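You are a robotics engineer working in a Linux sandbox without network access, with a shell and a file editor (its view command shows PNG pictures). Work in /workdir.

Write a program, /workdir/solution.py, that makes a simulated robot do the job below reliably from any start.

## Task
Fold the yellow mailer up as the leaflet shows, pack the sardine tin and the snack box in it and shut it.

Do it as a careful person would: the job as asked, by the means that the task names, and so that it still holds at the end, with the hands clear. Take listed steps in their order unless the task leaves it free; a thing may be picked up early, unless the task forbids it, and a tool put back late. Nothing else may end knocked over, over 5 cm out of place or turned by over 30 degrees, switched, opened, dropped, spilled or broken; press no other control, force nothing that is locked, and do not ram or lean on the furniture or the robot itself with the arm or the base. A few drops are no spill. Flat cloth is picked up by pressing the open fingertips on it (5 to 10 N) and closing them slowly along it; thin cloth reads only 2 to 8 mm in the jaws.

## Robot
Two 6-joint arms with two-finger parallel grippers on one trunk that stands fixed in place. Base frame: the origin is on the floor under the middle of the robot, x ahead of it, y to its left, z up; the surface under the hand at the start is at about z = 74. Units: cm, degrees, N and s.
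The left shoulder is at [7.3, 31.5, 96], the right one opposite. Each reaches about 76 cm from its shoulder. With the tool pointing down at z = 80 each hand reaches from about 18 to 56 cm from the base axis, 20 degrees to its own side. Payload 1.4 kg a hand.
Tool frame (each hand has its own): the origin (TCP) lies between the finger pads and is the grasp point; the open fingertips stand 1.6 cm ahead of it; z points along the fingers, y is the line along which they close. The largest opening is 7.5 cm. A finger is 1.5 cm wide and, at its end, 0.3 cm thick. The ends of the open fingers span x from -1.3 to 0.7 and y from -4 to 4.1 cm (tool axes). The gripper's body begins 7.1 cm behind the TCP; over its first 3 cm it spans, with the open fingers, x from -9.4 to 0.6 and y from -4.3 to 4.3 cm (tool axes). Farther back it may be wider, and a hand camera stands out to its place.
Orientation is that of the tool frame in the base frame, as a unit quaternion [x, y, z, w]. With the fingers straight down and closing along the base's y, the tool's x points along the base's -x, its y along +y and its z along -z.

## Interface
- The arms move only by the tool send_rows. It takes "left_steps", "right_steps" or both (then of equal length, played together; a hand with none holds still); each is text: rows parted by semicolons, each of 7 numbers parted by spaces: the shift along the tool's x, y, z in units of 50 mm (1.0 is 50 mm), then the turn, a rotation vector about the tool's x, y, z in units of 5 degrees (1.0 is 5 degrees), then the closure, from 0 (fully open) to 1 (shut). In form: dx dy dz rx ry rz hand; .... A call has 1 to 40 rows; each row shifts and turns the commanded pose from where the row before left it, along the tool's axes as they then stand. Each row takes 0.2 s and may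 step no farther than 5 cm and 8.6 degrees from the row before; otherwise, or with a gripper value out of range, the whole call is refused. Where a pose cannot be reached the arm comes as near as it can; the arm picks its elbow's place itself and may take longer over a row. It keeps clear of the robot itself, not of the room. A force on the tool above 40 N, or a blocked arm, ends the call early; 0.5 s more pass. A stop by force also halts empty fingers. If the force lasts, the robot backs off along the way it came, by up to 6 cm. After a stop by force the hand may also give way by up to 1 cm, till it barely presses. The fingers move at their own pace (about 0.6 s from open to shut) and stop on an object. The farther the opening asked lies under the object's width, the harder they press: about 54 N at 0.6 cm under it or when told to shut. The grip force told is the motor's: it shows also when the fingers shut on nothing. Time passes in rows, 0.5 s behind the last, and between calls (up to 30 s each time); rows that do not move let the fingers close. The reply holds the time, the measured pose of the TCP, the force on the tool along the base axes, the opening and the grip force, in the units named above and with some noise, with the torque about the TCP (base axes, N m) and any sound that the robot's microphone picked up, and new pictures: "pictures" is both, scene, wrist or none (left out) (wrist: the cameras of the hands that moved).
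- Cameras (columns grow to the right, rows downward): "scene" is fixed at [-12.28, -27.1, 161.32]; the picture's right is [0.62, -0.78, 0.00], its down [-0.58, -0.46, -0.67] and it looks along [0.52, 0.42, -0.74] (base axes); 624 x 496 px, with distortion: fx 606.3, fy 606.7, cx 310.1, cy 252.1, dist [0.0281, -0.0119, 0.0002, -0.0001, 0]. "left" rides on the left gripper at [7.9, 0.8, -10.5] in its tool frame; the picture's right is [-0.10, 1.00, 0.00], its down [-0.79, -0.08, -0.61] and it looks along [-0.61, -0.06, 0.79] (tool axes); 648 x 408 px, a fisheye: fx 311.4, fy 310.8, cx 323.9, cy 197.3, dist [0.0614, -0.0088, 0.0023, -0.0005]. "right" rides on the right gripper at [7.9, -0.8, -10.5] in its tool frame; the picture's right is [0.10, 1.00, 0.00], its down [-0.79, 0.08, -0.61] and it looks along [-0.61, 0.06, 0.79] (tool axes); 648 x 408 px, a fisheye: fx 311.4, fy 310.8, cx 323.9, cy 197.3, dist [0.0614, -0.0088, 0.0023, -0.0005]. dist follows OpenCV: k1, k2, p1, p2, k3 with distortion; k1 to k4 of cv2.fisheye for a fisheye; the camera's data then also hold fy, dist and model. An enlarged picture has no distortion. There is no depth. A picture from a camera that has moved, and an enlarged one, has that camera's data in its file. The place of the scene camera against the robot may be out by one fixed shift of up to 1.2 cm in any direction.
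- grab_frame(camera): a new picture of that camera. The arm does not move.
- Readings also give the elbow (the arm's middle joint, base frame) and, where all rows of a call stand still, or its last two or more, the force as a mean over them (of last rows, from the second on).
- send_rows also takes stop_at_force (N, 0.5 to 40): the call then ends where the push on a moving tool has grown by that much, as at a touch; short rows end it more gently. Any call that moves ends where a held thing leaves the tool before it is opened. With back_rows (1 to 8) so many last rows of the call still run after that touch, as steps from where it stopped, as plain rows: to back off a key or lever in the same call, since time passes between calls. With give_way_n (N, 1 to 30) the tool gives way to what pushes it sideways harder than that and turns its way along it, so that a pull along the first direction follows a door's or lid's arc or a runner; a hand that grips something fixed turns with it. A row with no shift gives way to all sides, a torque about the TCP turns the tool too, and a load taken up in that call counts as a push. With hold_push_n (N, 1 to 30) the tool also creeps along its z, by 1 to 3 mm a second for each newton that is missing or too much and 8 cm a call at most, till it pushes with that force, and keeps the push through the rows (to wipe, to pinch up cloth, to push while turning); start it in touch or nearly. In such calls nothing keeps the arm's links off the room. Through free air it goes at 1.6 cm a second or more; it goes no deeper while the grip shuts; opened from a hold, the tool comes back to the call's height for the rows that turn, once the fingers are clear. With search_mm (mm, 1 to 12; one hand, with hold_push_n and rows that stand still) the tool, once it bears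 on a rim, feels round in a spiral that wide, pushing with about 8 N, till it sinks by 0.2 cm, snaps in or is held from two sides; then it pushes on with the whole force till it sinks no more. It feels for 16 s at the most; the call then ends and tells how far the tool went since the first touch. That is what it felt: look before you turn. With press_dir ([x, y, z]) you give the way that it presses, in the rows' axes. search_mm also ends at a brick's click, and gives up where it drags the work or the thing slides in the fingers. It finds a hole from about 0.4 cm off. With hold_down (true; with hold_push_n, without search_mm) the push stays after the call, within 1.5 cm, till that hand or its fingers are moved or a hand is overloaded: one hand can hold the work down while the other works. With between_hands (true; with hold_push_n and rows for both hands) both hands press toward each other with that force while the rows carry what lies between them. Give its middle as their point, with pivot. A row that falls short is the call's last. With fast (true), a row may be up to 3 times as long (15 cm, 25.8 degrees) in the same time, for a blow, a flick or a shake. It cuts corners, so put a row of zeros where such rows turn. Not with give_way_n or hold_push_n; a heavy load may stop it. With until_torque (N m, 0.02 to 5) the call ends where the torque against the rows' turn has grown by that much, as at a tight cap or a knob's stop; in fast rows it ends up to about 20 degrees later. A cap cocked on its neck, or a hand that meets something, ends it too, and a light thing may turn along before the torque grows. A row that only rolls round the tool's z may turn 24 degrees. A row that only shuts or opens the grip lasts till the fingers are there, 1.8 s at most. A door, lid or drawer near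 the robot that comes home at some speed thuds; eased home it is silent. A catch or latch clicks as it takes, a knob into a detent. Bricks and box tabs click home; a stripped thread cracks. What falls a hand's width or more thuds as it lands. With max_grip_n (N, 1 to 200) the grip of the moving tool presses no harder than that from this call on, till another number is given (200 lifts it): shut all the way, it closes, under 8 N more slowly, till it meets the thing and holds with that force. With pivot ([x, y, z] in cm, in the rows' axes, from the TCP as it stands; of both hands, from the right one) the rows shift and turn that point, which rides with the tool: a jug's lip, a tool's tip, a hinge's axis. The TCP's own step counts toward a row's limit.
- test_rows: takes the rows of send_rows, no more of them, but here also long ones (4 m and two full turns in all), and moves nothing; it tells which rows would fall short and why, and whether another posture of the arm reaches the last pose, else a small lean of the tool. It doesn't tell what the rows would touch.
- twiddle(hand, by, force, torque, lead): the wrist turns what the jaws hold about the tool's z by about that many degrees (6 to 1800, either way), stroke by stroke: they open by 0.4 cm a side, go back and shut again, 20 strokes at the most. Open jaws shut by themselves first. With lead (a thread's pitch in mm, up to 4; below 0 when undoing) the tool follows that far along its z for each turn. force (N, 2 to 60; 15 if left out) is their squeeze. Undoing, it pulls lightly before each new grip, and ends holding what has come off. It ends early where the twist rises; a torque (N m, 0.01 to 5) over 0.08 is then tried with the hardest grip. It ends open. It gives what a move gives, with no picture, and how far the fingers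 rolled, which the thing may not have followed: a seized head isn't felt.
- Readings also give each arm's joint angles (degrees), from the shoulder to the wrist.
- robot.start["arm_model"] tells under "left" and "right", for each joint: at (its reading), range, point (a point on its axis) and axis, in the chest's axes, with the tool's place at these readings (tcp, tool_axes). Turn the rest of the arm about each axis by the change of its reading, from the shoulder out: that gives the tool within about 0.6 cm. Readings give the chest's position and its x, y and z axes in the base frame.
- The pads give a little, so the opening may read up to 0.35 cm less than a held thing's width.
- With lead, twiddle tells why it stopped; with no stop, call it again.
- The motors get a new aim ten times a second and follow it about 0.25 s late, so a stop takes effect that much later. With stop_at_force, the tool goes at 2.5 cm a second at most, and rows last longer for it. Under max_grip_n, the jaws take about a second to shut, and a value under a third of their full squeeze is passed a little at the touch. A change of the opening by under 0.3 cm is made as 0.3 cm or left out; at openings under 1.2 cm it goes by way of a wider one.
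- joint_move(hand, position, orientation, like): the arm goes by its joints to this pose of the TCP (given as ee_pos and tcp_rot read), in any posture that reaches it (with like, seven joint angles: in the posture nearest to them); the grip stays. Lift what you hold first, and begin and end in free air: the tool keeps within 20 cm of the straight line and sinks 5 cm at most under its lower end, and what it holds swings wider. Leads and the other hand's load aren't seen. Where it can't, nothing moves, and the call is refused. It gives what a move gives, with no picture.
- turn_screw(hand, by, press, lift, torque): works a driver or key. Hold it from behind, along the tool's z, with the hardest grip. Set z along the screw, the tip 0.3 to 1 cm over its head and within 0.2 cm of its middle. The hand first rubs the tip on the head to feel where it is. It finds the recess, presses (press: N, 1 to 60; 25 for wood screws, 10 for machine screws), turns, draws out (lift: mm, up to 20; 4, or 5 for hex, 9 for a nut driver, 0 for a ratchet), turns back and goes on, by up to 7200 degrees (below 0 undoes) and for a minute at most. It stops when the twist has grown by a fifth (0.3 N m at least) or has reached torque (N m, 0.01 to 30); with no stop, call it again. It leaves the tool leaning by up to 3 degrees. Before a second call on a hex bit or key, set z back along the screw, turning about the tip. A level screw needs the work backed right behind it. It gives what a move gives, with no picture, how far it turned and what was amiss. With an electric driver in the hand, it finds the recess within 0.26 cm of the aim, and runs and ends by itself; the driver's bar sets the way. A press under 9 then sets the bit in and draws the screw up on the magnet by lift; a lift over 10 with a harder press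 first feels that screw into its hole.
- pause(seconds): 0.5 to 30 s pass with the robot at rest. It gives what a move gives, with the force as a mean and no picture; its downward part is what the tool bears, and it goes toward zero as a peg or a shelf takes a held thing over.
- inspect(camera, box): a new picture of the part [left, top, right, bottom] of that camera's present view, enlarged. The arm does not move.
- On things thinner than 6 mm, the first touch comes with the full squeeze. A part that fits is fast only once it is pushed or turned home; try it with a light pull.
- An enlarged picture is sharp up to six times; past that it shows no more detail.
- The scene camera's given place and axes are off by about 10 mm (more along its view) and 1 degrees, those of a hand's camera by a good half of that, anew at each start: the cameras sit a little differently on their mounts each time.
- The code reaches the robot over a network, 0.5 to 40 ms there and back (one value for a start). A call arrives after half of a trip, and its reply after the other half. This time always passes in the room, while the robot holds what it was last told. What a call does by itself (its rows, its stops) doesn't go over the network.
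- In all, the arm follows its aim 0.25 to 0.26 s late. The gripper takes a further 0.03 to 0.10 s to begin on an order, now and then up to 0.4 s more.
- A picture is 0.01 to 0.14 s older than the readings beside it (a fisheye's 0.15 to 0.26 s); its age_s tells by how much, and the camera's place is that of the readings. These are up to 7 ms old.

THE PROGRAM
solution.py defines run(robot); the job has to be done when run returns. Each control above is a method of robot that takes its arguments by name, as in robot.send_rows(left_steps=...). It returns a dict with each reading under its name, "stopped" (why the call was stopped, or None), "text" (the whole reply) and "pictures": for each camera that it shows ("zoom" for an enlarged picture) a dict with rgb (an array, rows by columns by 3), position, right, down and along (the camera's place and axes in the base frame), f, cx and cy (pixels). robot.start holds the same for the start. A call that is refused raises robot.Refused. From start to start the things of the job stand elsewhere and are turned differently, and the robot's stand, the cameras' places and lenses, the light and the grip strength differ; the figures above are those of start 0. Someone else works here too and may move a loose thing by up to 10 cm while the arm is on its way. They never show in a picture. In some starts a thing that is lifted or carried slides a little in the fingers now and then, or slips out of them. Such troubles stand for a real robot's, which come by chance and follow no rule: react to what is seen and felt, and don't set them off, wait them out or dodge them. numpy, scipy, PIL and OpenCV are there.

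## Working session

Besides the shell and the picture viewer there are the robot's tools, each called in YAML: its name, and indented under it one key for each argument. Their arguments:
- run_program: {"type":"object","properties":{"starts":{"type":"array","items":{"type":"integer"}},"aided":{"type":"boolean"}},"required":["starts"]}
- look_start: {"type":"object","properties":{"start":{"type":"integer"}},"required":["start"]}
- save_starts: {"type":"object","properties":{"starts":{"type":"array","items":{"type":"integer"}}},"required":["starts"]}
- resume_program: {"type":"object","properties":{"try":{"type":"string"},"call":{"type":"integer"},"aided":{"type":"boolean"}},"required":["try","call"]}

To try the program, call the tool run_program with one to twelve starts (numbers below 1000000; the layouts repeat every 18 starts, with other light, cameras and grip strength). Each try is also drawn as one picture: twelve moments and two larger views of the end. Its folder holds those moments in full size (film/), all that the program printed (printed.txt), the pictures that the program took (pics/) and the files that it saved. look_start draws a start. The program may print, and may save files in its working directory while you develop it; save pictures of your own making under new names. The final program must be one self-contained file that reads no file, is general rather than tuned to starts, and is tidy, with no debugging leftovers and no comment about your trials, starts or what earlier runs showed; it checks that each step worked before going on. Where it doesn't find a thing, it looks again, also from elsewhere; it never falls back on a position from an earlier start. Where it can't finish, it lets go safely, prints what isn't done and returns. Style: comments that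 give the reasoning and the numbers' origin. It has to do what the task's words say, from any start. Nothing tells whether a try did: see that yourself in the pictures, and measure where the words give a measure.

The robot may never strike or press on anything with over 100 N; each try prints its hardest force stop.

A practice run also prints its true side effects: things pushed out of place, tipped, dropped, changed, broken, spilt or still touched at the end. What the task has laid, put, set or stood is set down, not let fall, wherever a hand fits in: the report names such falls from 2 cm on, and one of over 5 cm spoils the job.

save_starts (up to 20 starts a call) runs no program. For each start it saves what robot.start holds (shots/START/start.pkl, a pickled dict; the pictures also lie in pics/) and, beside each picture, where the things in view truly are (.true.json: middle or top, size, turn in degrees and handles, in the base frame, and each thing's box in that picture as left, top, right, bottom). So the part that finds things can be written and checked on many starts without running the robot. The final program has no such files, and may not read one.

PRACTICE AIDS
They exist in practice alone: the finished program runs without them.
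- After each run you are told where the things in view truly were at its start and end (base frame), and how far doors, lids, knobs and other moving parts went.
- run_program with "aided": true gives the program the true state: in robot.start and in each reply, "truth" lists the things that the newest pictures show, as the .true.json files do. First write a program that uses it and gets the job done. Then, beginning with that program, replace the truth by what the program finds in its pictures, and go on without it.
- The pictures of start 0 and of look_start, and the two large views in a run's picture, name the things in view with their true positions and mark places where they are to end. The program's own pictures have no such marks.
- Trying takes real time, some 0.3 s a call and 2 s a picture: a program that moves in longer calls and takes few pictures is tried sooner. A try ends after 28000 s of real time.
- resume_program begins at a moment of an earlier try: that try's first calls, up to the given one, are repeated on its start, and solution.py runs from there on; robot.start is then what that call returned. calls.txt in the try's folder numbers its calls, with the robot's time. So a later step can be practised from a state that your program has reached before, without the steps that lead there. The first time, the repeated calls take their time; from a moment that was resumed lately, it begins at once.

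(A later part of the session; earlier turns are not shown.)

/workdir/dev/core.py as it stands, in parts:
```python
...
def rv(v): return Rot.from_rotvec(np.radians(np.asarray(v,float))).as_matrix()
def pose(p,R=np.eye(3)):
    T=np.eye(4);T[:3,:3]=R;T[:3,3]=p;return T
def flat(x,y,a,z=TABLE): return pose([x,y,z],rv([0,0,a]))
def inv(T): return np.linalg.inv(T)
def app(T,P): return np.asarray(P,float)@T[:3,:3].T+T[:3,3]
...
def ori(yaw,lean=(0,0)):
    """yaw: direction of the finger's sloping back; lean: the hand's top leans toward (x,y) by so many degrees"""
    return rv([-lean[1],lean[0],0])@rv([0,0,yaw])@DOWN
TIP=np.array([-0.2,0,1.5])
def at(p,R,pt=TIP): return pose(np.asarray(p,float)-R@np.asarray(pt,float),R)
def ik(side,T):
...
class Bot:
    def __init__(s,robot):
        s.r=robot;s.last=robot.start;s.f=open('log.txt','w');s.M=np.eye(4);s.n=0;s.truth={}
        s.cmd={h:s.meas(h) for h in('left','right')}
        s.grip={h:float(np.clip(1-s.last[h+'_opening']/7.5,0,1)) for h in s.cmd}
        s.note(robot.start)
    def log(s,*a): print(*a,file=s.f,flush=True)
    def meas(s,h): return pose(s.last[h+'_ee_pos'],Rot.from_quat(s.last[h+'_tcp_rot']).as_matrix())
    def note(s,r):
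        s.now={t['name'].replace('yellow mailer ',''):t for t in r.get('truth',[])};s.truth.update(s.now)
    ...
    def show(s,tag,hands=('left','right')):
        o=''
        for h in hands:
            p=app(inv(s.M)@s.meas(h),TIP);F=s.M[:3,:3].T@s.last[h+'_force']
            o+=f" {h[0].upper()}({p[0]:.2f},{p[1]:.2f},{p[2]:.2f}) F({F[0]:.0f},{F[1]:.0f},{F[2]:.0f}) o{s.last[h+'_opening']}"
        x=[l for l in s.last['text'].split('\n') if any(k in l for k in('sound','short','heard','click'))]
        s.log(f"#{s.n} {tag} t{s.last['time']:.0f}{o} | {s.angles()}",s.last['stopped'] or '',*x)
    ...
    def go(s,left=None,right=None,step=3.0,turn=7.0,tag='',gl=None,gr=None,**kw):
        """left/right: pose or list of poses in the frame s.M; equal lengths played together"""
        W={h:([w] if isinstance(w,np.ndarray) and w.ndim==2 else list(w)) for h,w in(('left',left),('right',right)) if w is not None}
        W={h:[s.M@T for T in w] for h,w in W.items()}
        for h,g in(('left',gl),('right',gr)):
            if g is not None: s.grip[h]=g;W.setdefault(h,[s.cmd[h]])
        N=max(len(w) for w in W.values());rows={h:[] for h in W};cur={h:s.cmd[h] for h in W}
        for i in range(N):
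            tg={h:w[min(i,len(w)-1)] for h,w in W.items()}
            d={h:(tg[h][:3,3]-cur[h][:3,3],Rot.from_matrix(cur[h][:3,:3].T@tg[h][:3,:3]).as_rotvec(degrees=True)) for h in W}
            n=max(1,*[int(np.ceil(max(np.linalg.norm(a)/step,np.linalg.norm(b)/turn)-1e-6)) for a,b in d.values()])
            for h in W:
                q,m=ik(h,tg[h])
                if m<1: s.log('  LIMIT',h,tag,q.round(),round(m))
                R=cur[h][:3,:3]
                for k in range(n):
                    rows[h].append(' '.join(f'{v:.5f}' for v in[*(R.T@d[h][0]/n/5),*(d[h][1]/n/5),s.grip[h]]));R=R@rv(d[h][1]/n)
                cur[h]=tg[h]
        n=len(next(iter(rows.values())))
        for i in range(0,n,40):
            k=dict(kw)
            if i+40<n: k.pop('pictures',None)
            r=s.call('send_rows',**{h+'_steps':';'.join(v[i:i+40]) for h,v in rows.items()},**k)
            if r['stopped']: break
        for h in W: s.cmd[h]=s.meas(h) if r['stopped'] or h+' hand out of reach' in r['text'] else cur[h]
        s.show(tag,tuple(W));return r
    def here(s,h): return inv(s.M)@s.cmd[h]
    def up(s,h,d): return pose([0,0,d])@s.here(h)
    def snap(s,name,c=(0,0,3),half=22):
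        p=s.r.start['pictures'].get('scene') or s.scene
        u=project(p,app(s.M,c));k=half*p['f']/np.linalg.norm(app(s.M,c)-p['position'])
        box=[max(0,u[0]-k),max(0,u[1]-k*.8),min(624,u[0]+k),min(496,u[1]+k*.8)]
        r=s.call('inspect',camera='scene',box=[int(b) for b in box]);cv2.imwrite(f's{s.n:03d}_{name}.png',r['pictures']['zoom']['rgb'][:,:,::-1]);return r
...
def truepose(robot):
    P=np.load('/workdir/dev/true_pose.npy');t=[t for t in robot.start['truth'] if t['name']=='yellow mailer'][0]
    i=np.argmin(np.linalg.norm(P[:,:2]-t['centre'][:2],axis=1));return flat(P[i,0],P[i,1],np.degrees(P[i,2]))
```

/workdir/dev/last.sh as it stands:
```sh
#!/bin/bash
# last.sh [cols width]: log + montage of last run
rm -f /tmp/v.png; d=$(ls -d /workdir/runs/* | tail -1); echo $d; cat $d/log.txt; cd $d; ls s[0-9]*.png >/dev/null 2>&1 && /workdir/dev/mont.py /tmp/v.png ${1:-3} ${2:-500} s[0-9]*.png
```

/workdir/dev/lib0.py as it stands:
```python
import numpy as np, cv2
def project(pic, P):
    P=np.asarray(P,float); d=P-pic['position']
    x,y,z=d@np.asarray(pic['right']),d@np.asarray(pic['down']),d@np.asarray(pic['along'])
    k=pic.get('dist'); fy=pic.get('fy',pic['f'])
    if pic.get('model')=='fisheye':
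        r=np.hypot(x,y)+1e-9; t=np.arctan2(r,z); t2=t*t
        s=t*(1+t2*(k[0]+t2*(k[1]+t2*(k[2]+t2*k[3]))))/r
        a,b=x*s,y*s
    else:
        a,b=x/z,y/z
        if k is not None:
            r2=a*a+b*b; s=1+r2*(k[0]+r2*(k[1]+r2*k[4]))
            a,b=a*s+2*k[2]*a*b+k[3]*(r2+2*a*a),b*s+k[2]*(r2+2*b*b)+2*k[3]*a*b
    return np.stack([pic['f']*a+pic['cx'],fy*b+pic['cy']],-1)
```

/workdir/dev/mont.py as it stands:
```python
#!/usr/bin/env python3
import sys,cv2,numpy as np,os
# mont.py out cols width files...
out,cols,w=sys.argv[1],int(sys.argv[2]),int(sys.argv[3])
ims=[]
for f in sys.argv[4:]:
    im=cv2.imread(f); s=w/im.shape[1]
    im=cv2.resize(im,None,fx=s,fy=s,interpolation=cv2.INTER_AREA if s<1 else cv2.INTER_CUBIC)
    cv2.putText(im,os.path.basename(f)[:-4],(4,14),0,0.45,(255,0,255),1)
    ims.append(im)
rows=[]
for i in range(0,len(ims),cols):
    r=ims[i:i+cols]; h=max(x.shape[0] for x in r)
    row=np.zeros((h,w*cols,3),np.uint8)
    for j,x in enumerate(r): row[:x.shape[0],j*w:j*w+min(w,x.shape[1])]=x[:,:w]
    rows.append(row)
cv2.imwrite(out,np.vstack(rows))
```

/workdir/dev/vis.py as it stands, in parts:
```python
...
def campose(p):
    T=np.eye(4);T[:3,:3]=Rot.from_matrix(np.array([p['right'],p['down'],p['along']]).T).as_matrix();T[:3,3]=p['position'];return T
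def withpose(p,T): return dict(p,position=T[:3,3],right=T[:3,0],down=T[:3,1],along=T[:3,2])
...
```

```bash
cd /workdir
cat > dev/kin.py <<'E'
from core import *
from vis import *
SAG=np.array([0,.09,.08,.83,1.5,.7])
def chain(side,q):
    T=pose([6,30 if side=='left' else -30,96]);ax=[]
    for off,a,ang in(([0,0,0],2,q[0]),([2,0,0],1,q[1]),([0,0,26.4],1,q[2]-13.76),([0,0,25.22],1,q[3]+13.76),([0,0,7.4],0,-q[4]),([0,0,0],2,q[5])):
        c,s=np.cos(np.radians(ang)),np.sin(np.radians(ang));S=np.eye(4);i,j=(a+1)%3,(a+2)%3;S[i,i]=S[j,j]=c;S[j,i]=s;S[i,j]=-s;S[:3,3]=off
        T=T@S;ax.append((T[:3,3],T[:3,a]*(-1 if a==0 else 1)))
    return T@pose([4.44,0,16.64]),ax
def grav(side,q):
    T,ax=chain(side,q);ms=[(1,(ax[1][0]+ax[2][0])/2,1.2),(2,(ax[2][0]+ax[3][0])/2,.9),(3,(ax[3][0]+ax[4][0])/2,.45),(5,app(T,[-4,0,-11]),.8)]
    return np.array([sum(m*((c-o)[1]*a[0]-(c-o)[0]*a[1]) for k,c,m in ms if k>=j) for j,(o,a) in enumerate(ax)])*-.098
def tw(x): return pose(x[:3],rv(x[3:]))
def untw(T): return np.r_[T[:3,3],Rot.from_matrix(T[:3,:3]).as_rotvec(degrees=True)]
PRIOR0=np.r_[np.zeros(6),np.zeros(6),[0,0,0,0,-1.4,0],SAG]
PRIORS=np.r_[[1.5]*6,[.5]*3,[.9]*3,[.5]*3,[.7]*3,[1e-3,.03,.04,.15,.3,.3]]
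class Kin:
    def __init__(s,side,X): s.side=side;s.X=X;s.x=PRIOR0.copy();s.B=pose([6,30 if side=='left' else -30,92])
    def fk(s,q,g,x): return s.B@tw(x[12:18])@inv(s.B)@chain(s.side,q+x[:6]+x[18:]*(g-[0,11,6,0,0,0]))[0]
    def true(s,T):
        q=ik(s.side,T)[0];return s.fk(q,grav(s.side,q),s.x)
    def read(s,W):
        T=W
        for i in range(3): T=T@inv(s.true(T))@W
        return T
    def mount(s,x=None): return s.X@tw((s.x if x is None else x)[6:12])
    def cam(s,T): return s.true(T)@s.mount()
def fingertips(pics,X,opening):
    g=np.percentile([p['rgb'][...,1] for p in pics],75,axis=0).astype(np.float32);out=[]
    for sg in(1,-1):
        P=np.array([.65,sg*(opening/2+.1),1.55]);u=project(withpose(pics[0],X),P).round().astype(int)
        w=cv2.resize(g[u[1]-32:u[1]+40,u[0]-34:u[0]+34],None,fx=6,fy=6,interpolation=cv2.INTER_LINEAR)
        lo,hi=np.percentile(w[-40:],15),np.median(w[:60]);n,L=cv2.connectedComponents((w<(lo+hi)/2).astype(np.uint8))
        m=L==np.bincount(L[-1][L[-1]>0]).argmax();y=np.where(m.any(1))[0][0];x=np.where(m[y:y+12])[1].mean()
        out.append((P,np.array([u[0]-34+(x+.5)/6-.5,u[1]-32+y/6-.5])))
    return out
def calibrate(K,obs,tips,pic,Ms,fixM=False):
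    """obs: (hand, read pose, camera pose in the blank frame, set)"""
    H=list(K);pre=[]
    for h,T,C,k in obs: q=ik(h,T)[0];pre.append((q,grav(h,q)))
    def res(z):
        xs={h:z[24*i:24*i+24] for i,h in enumerate(H)};m=z[24*len(H):].reshape(-1,3);r=[]
        MM=[M@flat(*a,0) for M,a in zip(Ms,m)];mt={h:K[h].mount(xs[h]) for h in H}
        for (h,T,C,k),(q,g) in zip(obs,pre):
            d=untw(inv(K[h].fk(q,g,xs[h]))@MM[k]@C@inv(mt[h]));r.append(d/[.06,.06,.06,.15,.15,.15])
        for h in H:
            r.append((xs[h]-PRIOR0)/PRIORS)
            for P,u in tips.get(h,[]): r.append((project(withpose(pic[h],mt[h]),P)-u)/.4)
        r.append(m.ravel()*(1000 if fixM else .1))
        return np.concatenate(r)
    o=least_squares(res,np.r_[np.concatenate([K[h].x for h in H]),np.zeros(3*len(Ms))],loss='soft_l1',f_scale=3,max_nfev=12)
    for i,h in enumerate(H): K[h].x=o.x[24*i:24*i+24]
    return [M@flat(*a,0) for M,a in zip(Ms,o.x[24*len(H):].reshape(-1,3))],o.fun
if __name__=='__main__':
    import sys,glob,time
    np.set_printoptions(suppress=True,linewidth=200,precision=2)
    for d in sys.argv[1:]:
        D=pickle.load(open(d+'/fit.pkl','rb'));M=np.load(d+'/M.npy');K={};tips={};pic={}
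        for h in('left','right'):
            L=[pickle.load(open(f,'rb')) for f in sorted(glob.glob(d+f'/s*_{h[0]}.pkl'))]
            X=inv(L[0][1])@campose(L[0][0]);K[h]=Kin(h,X);tips[h]=fingertips([l[0] for l in L[::2]],X,L[0][2][h+'_opening']);pic[h]=L[0][0]
        obs=[(h,T,inv(M)@C,0) for h,T,C0,C,n,e,_ in D if n>70 and e<.3]
        t=time.time();_,f=calibrate(K,obs,tips,pic,[M],True);r=f[:6*len(obs)].reshape(-1,6);print(time.time()-t,r.std(0))
        for h in K: print(h,K[h].x)
        print(f[6*len(obs):][24:28],f[6*len(obs):][52:56])
        pickle.dump({h:(K[h].X,K[h].x) for h in K},open('/workdir/dev/cal_'+d.split('start')[1]+'.pkl','wb'))
E
cd dev; python3 kin.py ../runs/012*
```

```text
5.350161552429199 [0.89 0.91 0.51 0.77 0.66 0.67]
left [ 0.69  0.7   0.73 -0.82 -2.15 -1.1   0.05  0.67  0.15  0.02  0.15 -0.18 -0.15  0.13 -0.03  0.04 -1.18  0.15 -0.    0.07  0.07  0.84  1.41  0.75]
right [ 0.4   1.21  0.49 -1.2  -2.2   2.12 -0.36 -0.38  1.06 -0.15  0.06  0.58 -0.32  0.27 -0.07  0.22 -1.55  0.09  0.    0.08  0.08  0.88  1.61  0.73]
[-1.43  0.11  0.93 -0.74] [-1.27 -1.11  1.85  0.09]
4.535422325134277 [0.91 1.12 0.56 0.64 0.56 0.7 ]
left [ 0.15  0.52  0.9   1.75 -1.24  1.05 -0.07 -0.24 -0.13  0.18  0.35  0.69  1.04  0.11 -0.1   0.17 -0.93  0.13 -0.    0.06  0.08  0.87  1.68  0.7 ]
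right [ 0.23  0.67  0.81  1.67 -2.09 -2.88  0.23  0.4   0.74 -0.31  0.54 -0.42  0.88  0.63 -0.29  0.05 -1.24  0.19 -0.    0.07  0.1   0.87  1.44  0.7 ]
[-1.23 -0.85  0.06 -0.55] [-0.72  0.64  2.56 -1.35]
```

```bash
cd /workdir; python3 - <<'E'
s=open('dev/core.py').read()
s=s.replace("s.M=np.eye(4);s.n=0;","s.M=np.eye(4);s.K=None;s.n=0;")
s=s.replace("p=app(inv(s.M)@s.meas(h),TIP);","p=app(s.where(h),TIP);")
s=s.replace("W={h:[s.M@T for T in w] for h,w in W.items()}","W={h:[s.K[h].read(s.M@T) if s.K else s.M@T for T in w] for h,w in W.items()}")
s=s.replace("    def here(s,h): return inv(s.M)@s.cmd[h]\n","""    def here(s,h): return inv(s.M)@(s.K[h].true(s.cmd[h]) if s.K else s.cmd[h])
    def where(s,h): return inv(s.M)@(s.K[h].true(s.meas(h)) if s.K else s.meas(h))
    def loadcal(s,n):
        from kin import Kin
        s.K={}
        for h,(X,x) in pickle.load(open(f'/workdir/dev/cal_{n}.pkl','rb')).items(): s.K[h]=Kin(h,X);s.K[h].x=x
    def save(s,name): pickle.dump((s.cmd,s.grip,s.M,s.n,s.scene),open(f'/workdir/dev/st_{name}.pkl','wb'));s.log('SAVED',name,s.n)
    def load(s,name): s.cmd,s.grip,s.M,s.n,s.scene=pickle.load(open(f'/workdir/dev/st_{name}.pkl','rb'))
""")
s=s.replace("        s.note(robot.start)\n","        s.note(robot.start);s.scene=robot.start['pictures'].get('scene')\n").replace("p=s.r.start['pictures'].get('scene') or s.scene","p=s.scene")
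s=s.replace("TIP=np.array([-0.2,0,1.5])","TIP=np.array([0.1,0,1.6])")
open('dev/core.py','w').write(s)
E
cat > dev/exp.py <<'E'
from core import *
def run(robot):
    b=Bot(robot);b.M=truepose(robot);b.loadcal(1)
    RL=ori(-60,(0,8));RR=ori(90,(-15,0));pt=[0.1,3.75,1.6]
    b.go(left=at([3,3,12],RL),right=at([-14,-5,12],RR),gl=1,gr=0,step=4.5)
    y=1.8
    b.go(left=at([4,y,2],RL),right=at([-13.2,y,2],RR,pt))
    b.go(left=at([4,y,.3],RL),step=1,tag='touch')
    b.go(left=at([4,y,-1],RL),step=1,tag='hold')
    b.go(left=at([4,y,-3.5],RL),step=1,tag='hold')
    for z in(0.4,0.1,-.1): b.go(right=at([-13,y,z],RR,pt),step=1,tag=f'z{z}')
    for x in(-12.4,-11.5,-10.5,-9.5): b.go(right=at([x,y,-.1],RR,pt),step=1,tag=f'x{x}')
    b.snap('edge',(-10,2,1),12);b.cam('right','R')
    for z in(.2,.4,.7,1,1.5,2,3):
        b.go(right=at([-9.5,y,z],RR,pt),step=.3,tag=f'z{z}')
    b.snap('a60');b.cam('right','R')
E
```

```text
(no output)
```

run_program:
  starts: [1]
  aided: true

```text
start 1: the program ran to its end; ended at 26 s after 30 calls; force stops 0; side effects: none; picture: runs/013_start1/film.png
truly, at the start (base frame, cm): yellow mailer middle [32.8, -5.6, 74.1], turned -96.0 degrees; sardine tin middle [54.8, 18.3, 75.0], turned -156.0 degrees; yellow mailer inside top [33.2, -5.7, 74.3], turned -96.0 degrees; snack box middle [62.7, -32.1, 75.0], turned -28.0 degrees; saltine stack middle [45.2, 43.2, 78.3], turned -83.0 degrees; tomato paste can middle [45.2, 52.0, 78.3], turned -83.0 degrees; salsa jar middle [54.0, 43.2, 78.0], turned -97.0 degrees; saltine stack middle [54.0, 52.0, 78.3], turned -97.0 degrees; drying sachet pack middle [49.2, -56.0, 79.2], turned -83.0 degrees; yellow mailer right inner wall middle [30.5, -25.9, 74.1],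 turned to 0.0 degrees (shut 90.0, open 0.0); yellow mailer right wall top middle [30.9, -22.5, 74.1], turned to 0.0 degrees (shut 90.0, open 0.0); yellow mailer left inner wall middle [35.1, 14.7, 74.1], turned to 0.0 degrees (shut 90.0, open 0.0); tomato paste can middle [62.8, 43.2, 78.3], turned -97.0 degrees; bag clip pack middle [57.2, -53.5, 79.2], turned -86.0 degrees; yellow mailer left wall top middle [34.7, 11.3, 74.1], turned to 0.0 degrees (shut 90.0, open 0.0); yellow mailer right outer wall middle [31.3, -19.0, 74.1], turned to 0.0 degrees (shut 90.0, open 0.0)
truly, at the end (base frame, cm): yellow mailer middle [32.8, -5.6, 74.1], turned -96.0 degrees; sardine tin middle [54.8, 18.3, 75.0], turned -156.0 degrees; yellow mailer inside top [33.2, -5.7, 74.3], turned -96.0 degrees; snack box middle [62.7, -32.1, 75.0], turned -28.0 degrees; yellow mailer back wall middle [42.1, -6.7, 74.1], turned to -0.0 degrees (shut 90.0, open 0.0); yellow mailer left outer wall middle [34.3, 7.8, 74.1], turned to 0.0 degrees (shut 90.0, open 0.0); yellow mailer left back ear middle [43.3, 6.0, 74.1], turned to 0.0 degrees (shut 90.0, open 0.0); yellow mailer front wall middle [23.6, -4.6, 74.1], turned to 0.0 degrees (shut 90.0, open 0.0); yellow mailer left wall top middle [34.7, 11.3, 74.1], turned to 0.0 degrees (shut 90.0, open 0.0); yellow mailer right front ear middle [22.3, -17.3, 74.1], turned to -0.0 degrees (shut 90.0, open 0.0); yellow mailer lid middle [51.1, -7.7, 74.1], turned to -0.0 degrees (shut 90.0, open 0.0); yellow mailer left front ear middle [25.1, 8.1, 74.1], turned to -0.0 degrees (shut 90.0, open 0.0); yellow mailer right back ear middle [40.5, -19.3, 74.1], turned to 0.0 degrees (shut 90.0, open 0.0); yellow mailer right outer wall middle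 [31.3, -19.0, 74.1], turned to 0.0 degrees (shut 90.0, open 0.0); yellow mailer left lid wing middle [52.5, 3.8, 74.1], turned to 0.0 degrees (shut 90.0, open 0.0); yellow mailer left inner wall middle [35.1, 14.7, 74.1], turned to 0.0 degrees (shut 90.0, open 0.0)
truly, parts that move: yellow mailer right inner wall turns from 90 (shut) to 0 (open) degrees: 0 at the start, 0 to 0 on the way, 0 at the end; yellow mailer right wall top turns from 90 (shut) to 0 (open) degrees: 0 at the start, 0 to 0 on the way, 0 at the end; yellow mailer left inner wall turns from 90 (shut) to 0 (open) degrees: 0 at the start, 0 to 0 on the way, 0 at the end; yellow mailer left wall top turns from 90 (shut) to 0 (open) degrees: 0 at the start, 0 to 0 on the way, 0 at the end; yellow mailer right outer wall turns from 90 (shut) to 0 (open) degrees: 0 at the start, 0 to 0 on the way, 0 at the end; yellow mailer back wall turns from 90 (shut) to 0 (open) degrees: -0 at the start, -0 to -0 on the way, -0 at the end; yellow mailer right front ear turns from 90 (shut) to 0 (open) degrees: -0 at the start, -0 to -0 on the way, -0 at the end; yellow mailer front wall turns from 90 (shut) to 0 (open) degrees: 0 at the start, 0 to 0 on the way, 0 at the end
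```

```bash
/workdir/dev/last.sh 4 450
```

```text
/workdir/runs/013_start1
#1  t3 L(2.77,3.26,12.34) F(-6,5,-1) o0.0 R(-13.40,-7.38,12.84) F(1,1,-0) o7.5 |  M=[32.8, -5.6, 74.1],-6,t0  right hand out of reach, approached as far as the arm can: row 13 (row 13: the arm would meet the robot's body; short by 2.4 cm and 5.0 degrees)
#2  t4 L(3.17,2.87,10.31) F(1,0,-0) o0.0 R(-13.43,-7.37,12.84) F(0,0,-1) o7.5 |  M=[32.8, -5.6, 74.1],-6,t0  right hand out of reach, approached as far as the arm can: row 1 (row 1: the arm would meet the robot's body; short by 3.0 cm and 1.0 degrees)
#3 touch t5 L(3.32,2.88,8.65) F(0,-0,1) o0.0 |  M=[32.8, -5.6, 74.1],-6,t0 
#4 hold t6 L(3.30,2.77,7.48) F(0,0,0) o0.0 |  M=[32.8, -5.6, 74.1],-6,t0 
#5 hold t7 L(3.31,2.85,4.89) F(1,-1,1) o0.0 |  M=[32.8, -5.6, 74.1],-6,t0 
#6 z0.4 t8 R(-13.43,-7.37,12.84) F(-0,0,0) o7.5 |  M=[32.8, -5.6, 74.1],-6,t0  right hand out of reach, approached as far as the arm can: row 1 (row 1: the arm would meet the robot's body; short by 1.0 cm and 0.0 degrees)
#7 z0.1 t9 R(-13.43,-7.36,12.84) F(1,-0,0) o7.5 |  M=[32.8, -5.6, 74.1],-6,t0  right hand out of reach, approached as far as the arm can: row 1 (row 1: the arm would meet the robot's body; short by 1.1 cm and 0.0 degrees)
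#8 z-0.1 t9 R(-13.43,-7.36,12.84) F(-0,-1,0) o7.5 |  M=[32.8, -5.6, 74.1],-6,t0  right hand out of reach, approached as far as the arm can: row 1 (row 1: the arm would meet the robot's body; short by 0.9 cm and 0.0 degrees)
#9 x-12.4 t10 R(-13.43,-7.36,12.84) F(-1,-1,0) o7.5 |  M=[32.8, -5.6, 74.1],-6,t0  right hand out of reach, approached as far as the arm can: row 1 (row 1: the arm would meet the robot's body; short by 0.9 cm and 0.0 degrees)
#10 x-11.5 t11 R(-13.43,-7.36,12.84) F(-0,-0,0) o7.5 |  M=[32.8, -5.6, 74.1],-6,t0  right hand out of reach, approached as far as the arm can: row 1 (row 1: the arm would meet the robot's body; short by 0.9 cm and 0.0 degrees)
#11 x-10.5 t12 R(-13.42,-7.36,12.84) F(0,-0,0) o7.5 |  M=[32.8, -5.6, 74.1],-6,t0  right hand out of reach, approached as far as the arm can: row 1 (row 1: the arm would meet the robot's body; short by 1.0 cm and 0.0 degrees)
#12 x-9.5 t12 R(-13.42,-7.36,12.84) F(-0,-0,0) o7.5 |  M=[32.8, -5.6, 74.1],-6,t0  right hand out of reach, approached as far as the arm can: row 1 (row 1: the arm would meet the robot's body; short by 1.0 cm and 0.0 degrees)
#16 z0.2 t14 R(-13.42,-7.35,12.84) F(-1,-0,-0) o7.5 |  M=[32.8, -5.6, 74.1],-6,t0  right hand out of reach, approached as far as the arm can: row 3 (row 3: the arm would meet the robot's body; short by 0.3 cm and 0.0 degrees)
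#18 z0.4 t17 R(-13.42,-7.35,12.84) F(0,-1,-1) o7.5 |  M=[32.8, -5.6, 74.1],-6,t0  right hand out of reach, approached as far as the arm can: row 2 (row 2: the arm would meet the robot's body; short by 0.4 cm and 0.0 degrees)
#20 z0.7 t18 R(-13.42,-7.35,12.84) F(0,-0,0) o7.5 |  M=[32.8, -5.6, 74.1],-6,t0  right hand out of reach, approached as far as the arm can: row 2 (row 2: the arm would meet the robot's body; short by 0.4 cm and 0.0 degrees)
#22 z1 t20 R(-13.42,-7.35,12.85) F(-0,-1,-0) o7.5 |  M=[32.8, -5.6, 74.1],-6,t0  right hand out of reach, approached as far as the arm can: row 2 (row 2: the arm would meet the robot's body; short by 0.3 cm and 0.0 degrees)
#24 z1.5 t22 R(-13.42,-7.34,12.85) F(-1,0,-0) o7.5 |  M=[32.8, -5.6, 74.1],-6,t0  right hand out of reach, approached as far as the arm can: row 2 (row 2: the arm would meet the robot's body; short by 0.3 cm and 0.0 degrees)
#26 z2 t24 R(-13.42,-7.34,12.85) F(-1,0,0) o7.5 |  M=[32.8, -5.6, 74.1],-6,t0  right hand out of reach, approached as far as the arm can: row 2 (row 2: the arm would meet the robot's body; short by 0.4 cm and 0.0 degrees)
#28 z3 t26 R(-13.42,-7.34,12.85) F(0,0,-1) o7.5 |  M=[32.8, -5.6, 74.1],-6,t0  right hand out of reach, approached as far as the arm can: row 3 (row 3: the arm would meet the robot's body; short by 0.3 cm and 0.0 degrees)
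```

View /tmp/v.png

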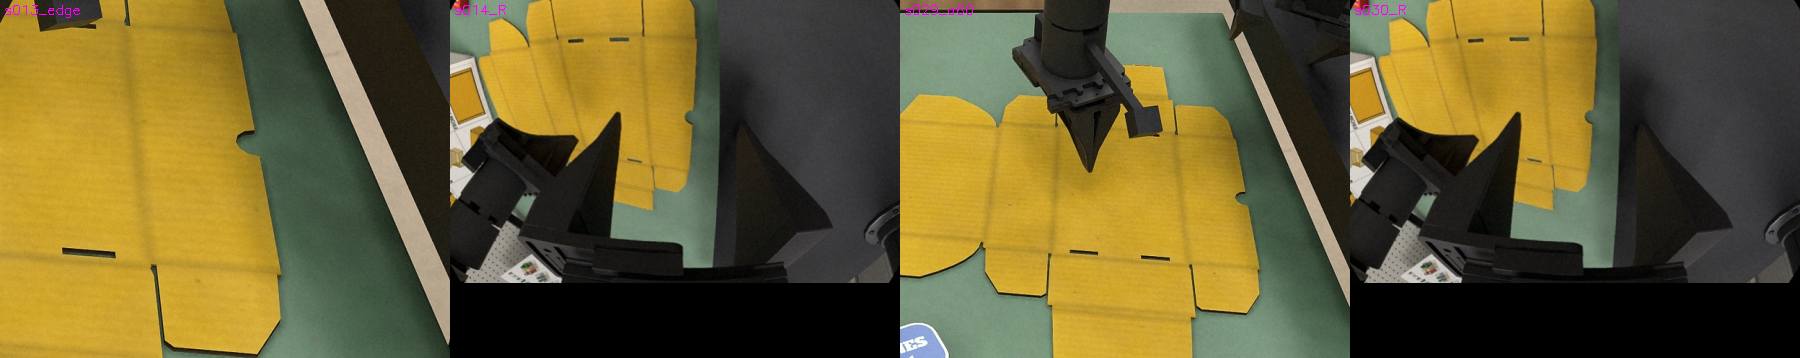

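```bash
cd /workdir; ls; ls dev; cat dev/core.py; cat dev/exp.py; cat solution.py
```

```text
dev
pics
runs
shots
solution.py
start0
__pycache__
cal_1.pkl
cal_15.pkl
calib1.py
calib2.py
core.py
exp.py
kin.py
last.sh
lib0.py
mont.py
true_pose.npy
vis.py
import numpy as np, cv2, pickle, os, json
from scipy.spatial.transform import Rotation as Rot
from lib0 import project
TABLE=74.0
def rv(v): return Rot.from_rotvec(np.radians(np.asarray(v,float))).as_matrix()
def pose(p,R=np.eye(3)):
    T=np.eye(4);T[:3,:3]=R;T[:3,3]=p;return T
def flat(x,y,a,z=TABLE): return pose([x,y,z],rv([0,0,a]))
def inv(T): return np.linalg.inv(T)
def app(T,P): return np.asarray(P,float)@T[:3,:3].T+T[:3,3]
DOWN=np.diag([-1.,1,-1])
def ori(yaw,lean=(0,0)):
    """yaw: direction of the finger's sloping back; lean: the hand's top leans toward (x,y) by so many degrees"""
    return rv([-lean[1],lean[0],0])@rv([0,0,yaw])@DOWN
TIP=np.array([0.1,0,1.6])
def at(p,R,pt=TIP): return pose(np.asarray(p,float)-R@np.asarray(pt,float),R)
def ik(side,T):
    R=T[:3,:3];W=T[:3,3]-16.64*R[:,2]-4.44*R[:,0]-[6,30 if side=='left' else -30,96]
    az=np.arctan2(W[1],W[0]);e=np.array([np.cos(az),np.sin(az),0]);n=np.array([-e[1],e[0],0])
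    z=R[:,2];sd=np.arcsin(np.clip(z@n,-1,1));pit=np.arctan2(z@e,z[2])%(2*np.pi)
    r=W@e-2-7.4*np.sin(pit);h=W[2]-7.4*np.cos(pit);d=np.hypot(r,h)
    c=(d*d-26.4**2-25.22**2)/(2*26.4*25.22)
    el=np.arccos(np.clip(c,-1,1));sh=np.arctan2(r,h)-np.arctan2(25.22*np.sin(el),26.4+25.22*np.cos(el))
    x0=e*np.cos(pit)-np.array([0,0,1])*np.sin(pit);y0=np.cross(z,x0)
    ro=np.arctan2(R[:,0]@y0,R[:,0]@x0)
    q=np.degrees([az,sh,el,pit-sh-el,sd,ro]);q[2]+=13.76;q[3]-=13.76
    m=min(88-abs(q[3]),88-abs(q[4]),118-abs(q[5]),175-q[2],118-q[1],q[1]+88,(51.6-d)*10)
    return q,m
class Bot:
    def __init__(s,robot):
        s.r=robot;s.last=robot.start;s.f=open('log.txt','w');s.M=np.eye(4);s.K=None;s.n=0;s.truth={}
        s.cmd={h:s.meas(h) for h in('left','right')}
        s.grip={h:float(np.clip(1-s.last[h+'_opening']/7.5,0,1)) for h in s.cmd}
        s.note(robot.start);s.scene=robot.start['pictures'].get('scene')
    def log(s,*a): print(*a,file=s.f,flush=True)
    def meas(s,h): return pose(s.last[h+'_ee_pos'],Rot.from_quat(s.last[h+'_tcp_rot']).as_matrix())
    def note(s,r):
        s.now={t['name'].replace('yellow mailer ',''):t for t in r.get('truth',[])};s.truth.update(s.now)
    def angles(s):
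        ab=lambda n:''.join(w[0] for w in n.split()).upper() if 'wing' not in n else n[0].upper()+'WING'
        o=' '.join(f"{ab(n)}={t['now']:.0f}" for n,t in sorted(s.now.items()) if 'now' in t and abs(t['now'])>0.7)
        t=s.now.get('yellow mailer')
        return o+(f" M={t['centre']},{t['yaw']+90:.0f},t{t['tilt']}" if t else '')
    def show(s,tag,hands=('left','right')):
        o=''
        for h in hands:
            p=app(s.where(h),TIP);F=s.M[:3,:3].T@s.last[h+'_force']
            o+=f" {h[0].upper()}({p[0]:.2f},{p[1]:.2f},{p[2]:.2f}) F({F[0]:.0f},{F[1]:.0f},{F[2]:.0f}) o{s.last[h+'_opening']}"
        x=[l for l in s.last['text'].split('\n') if any(k in l for k in('sound','short','heard','click'))]
        s.log(f"#{s.n} {tag} t{s.last['time']:.0f}{o} | {s.angles()}",s.last['stopped'] or '',*x)
    def call(s,name,**k):
        r=getattr(s.r,name)(**k);s.n+=1;s.note(r)
        if 'left_ee_pos' in r: s.last=r
        return r
    def go(s,left=None,right=None,step=3.0,turn=7.0,tag='',gl=None,gr=None,**kw):
        """left/right: pose or list of poses in the frame s.M; equal lengths played together"""
        W={h:([w] if isinstance(w,np.ndarray) and w.ndim==2 else list(w)) for h,w in(('left',left),('right',right)) if w is not None}
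        W={h:[s.K[h].read(s.M@T) if s.K else s.M@T for T in w] for h,w in W.items()}
        for h,g in(('left',gl),('right',gr)):
            if g is not None: s.grip[h]=g;W.setdefault(h,[s.cmd[h]])
        N=max(len(w) for w in W.values());rows={h:[] for h in W};cur={h:s.cmd[h] for h in W}
        for i in range(N):
            tg={h:w[min(i,len(w)-1)] for h,w in W.items()}
            d={h:(tg[h][:3,3]-cur[h][:3,3],Rot.from_matrix(cur[h][:3,:3].T@tg[h][:3,:3]).as_rotvec(degrees=True)) for h in W}
            n=max(1,*[int(np.ceil(max(np.linalg.norm(a)/step,np.linalg.norm(b)/turn)-1e-6)) for a,b in d.values()])
            for h in W:
                q,m=ik(h,tg[h])
                if m<1: s.log('  LIMIT',h,tag,q.round(),round(m))
                R=cur[h][:3,:3]
                for k in range(n):
                    rows[h].append(' '.join(f'{v:.5f}' for v in[*(R.T@d[h][0]/n/5),*(d[h][1]/n/5),s.grip[h]]));R=R@rv(d[h][1]/n)
                cur[h]=tg[h]
        n=len(next(iter(rows.values())))
        for i in range(0,n,40):
            k=dict(kw)
            if i+40<n: k.pop('pictures',None)
            r=s.call('send_rows',**{h+'_steps':';'.join(v[i:i+40]) for h,v in rows.items()},**k)
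            if r['stopped']: break
        for h in W: s.cmd[h]=s.meas(h) if r['stopped'] or h+' hand out of reach' in r['text'] else cur[h]
        s.show(tag,tuple(W));return r
    def here(s,h): return inv(s.M)@(s.K[h].true(s.cmd[h]) if s.K else s.cmd[h])
    def where(s,h): return inv(s.M)@(s.K[h].true(s.meas(h)) if s.K else s.meas(h))
    def loadcal(s,n):
        from kin import Kin
        s.K={}
        for h,(X,x) in pickle.load(open(f'/workdir/dev/cal_{n}.pkl','rb')).items(): s.K[h]=Kin(h,X);s.K[h].x=x
    def save(s,name): pickle.dump((s.cmd,s.grip,s.M,s.n,s.scene),open(f'/workdir/dev/st_{name}.pkl','wb'));s.log('SAVED',name,s.n)
    def load(s,name): s.cmd,s.grip,s.M,s.n,s.scene=pickle.load(open(f'/workdir/dev/st_{name}.pkl','rb'))
    def up(s,h,d): return pose([0,0,d])@s.here(h)
    def snap(s,name,c=(0,0,3),half=22):
        p=s.scene
        u=project(p,app(s.M,c));k=half*p['f']/np.linalg.norm(app(s.M,c)-p['position'])
        box=[max(0,u[0]-k),max(0,u[1]-k*.8),min(624,u[0]+k),min(496,u[1]+k*.8)]
        r=s.call('inspect',camera='scene',box=[int(b) for b in box]);cv2.imwrite(f's{s.n:03d}_{name}.png',r['pictures']['zoom']['rgb'][:,:,::-1]);return r
    def cam(s,h,name):
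        r=s.call('grab_frame',camera=h);p=r['pictures'][h];cv2.imwrite(f's{s.n:03d}_{name}.png',p['rgb'][:,:,::-1])
        pickle.dump((p,s.meas(h) if h!='scene' else None,{k:v for k,v in s.last.items() if k!='pictures'}),open(f's{s.n:03d}_{name}.pkl','wb'));return p
def truepose(robot):
    P=np.load('/workdir/dev/true_pose.npy');t=[t for t in robot.start['truth'] if t['name']=='yellow mailer'][0]
    i=np.argmin(np.linalg.norm(P[:,:2]-t['centre'][:2],axis=1));return flat(P[i,0],P[i,1],np.degrees(P[i,2]))
from core import *
def run(robot):
    b=Bot(robot);b.M=truepose(robot);b.loadcal(1)
    RL=ori(-60,(0,8));RR=ori(90,(-15,0));pt=[0.1,3.75,1.6]
    b.go(left=at([3,3,12],RL),right=at([-14,-5,12],RR),gl=1,gr=0,step=4.5)
    y=1.8
    b.go(left=at([4,y,2],RL),right=at([-13.2,y,2],RR,pt))
    b.go(left=at([4,y,.3],RL),step=1,tag='touch')
    b.go(left=at([4,y,-1],RL),step=1,tag='hold')
    b.go(left=at([4,y,-3.5],RL),step=1,tag='hold')
    for z in(0.4,0.1,-.1): b.go(right=at([-13,y,z],RR,pt),step=1,tag=f'z{z}')
    for x in(-12.4,-11.5,-10.5,-9.5): b.go(right=at([x,y,-.1],RR,pt),step=1,tag=f'x{x}')
    b.snap('edge',(-10,2,1),12);b.cam('right','R')
    for z in(.2,.4,.7,1,1.5,2,3):
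        b.go(right=at([-9.5,y,z],RR,pt),step=.3,tag=f'z{z}')
    b.snap('a60');b.cam('right','R')
import sys,importlib,traceback
sys.path.insert(0,'/workdir/dev')
def run(robot):
    import exp; importlib.reload(exp)
    try: exp.run(robot)
    except Exception: open('log.txt','a').write(traceback.format_exc()[-900:])
```

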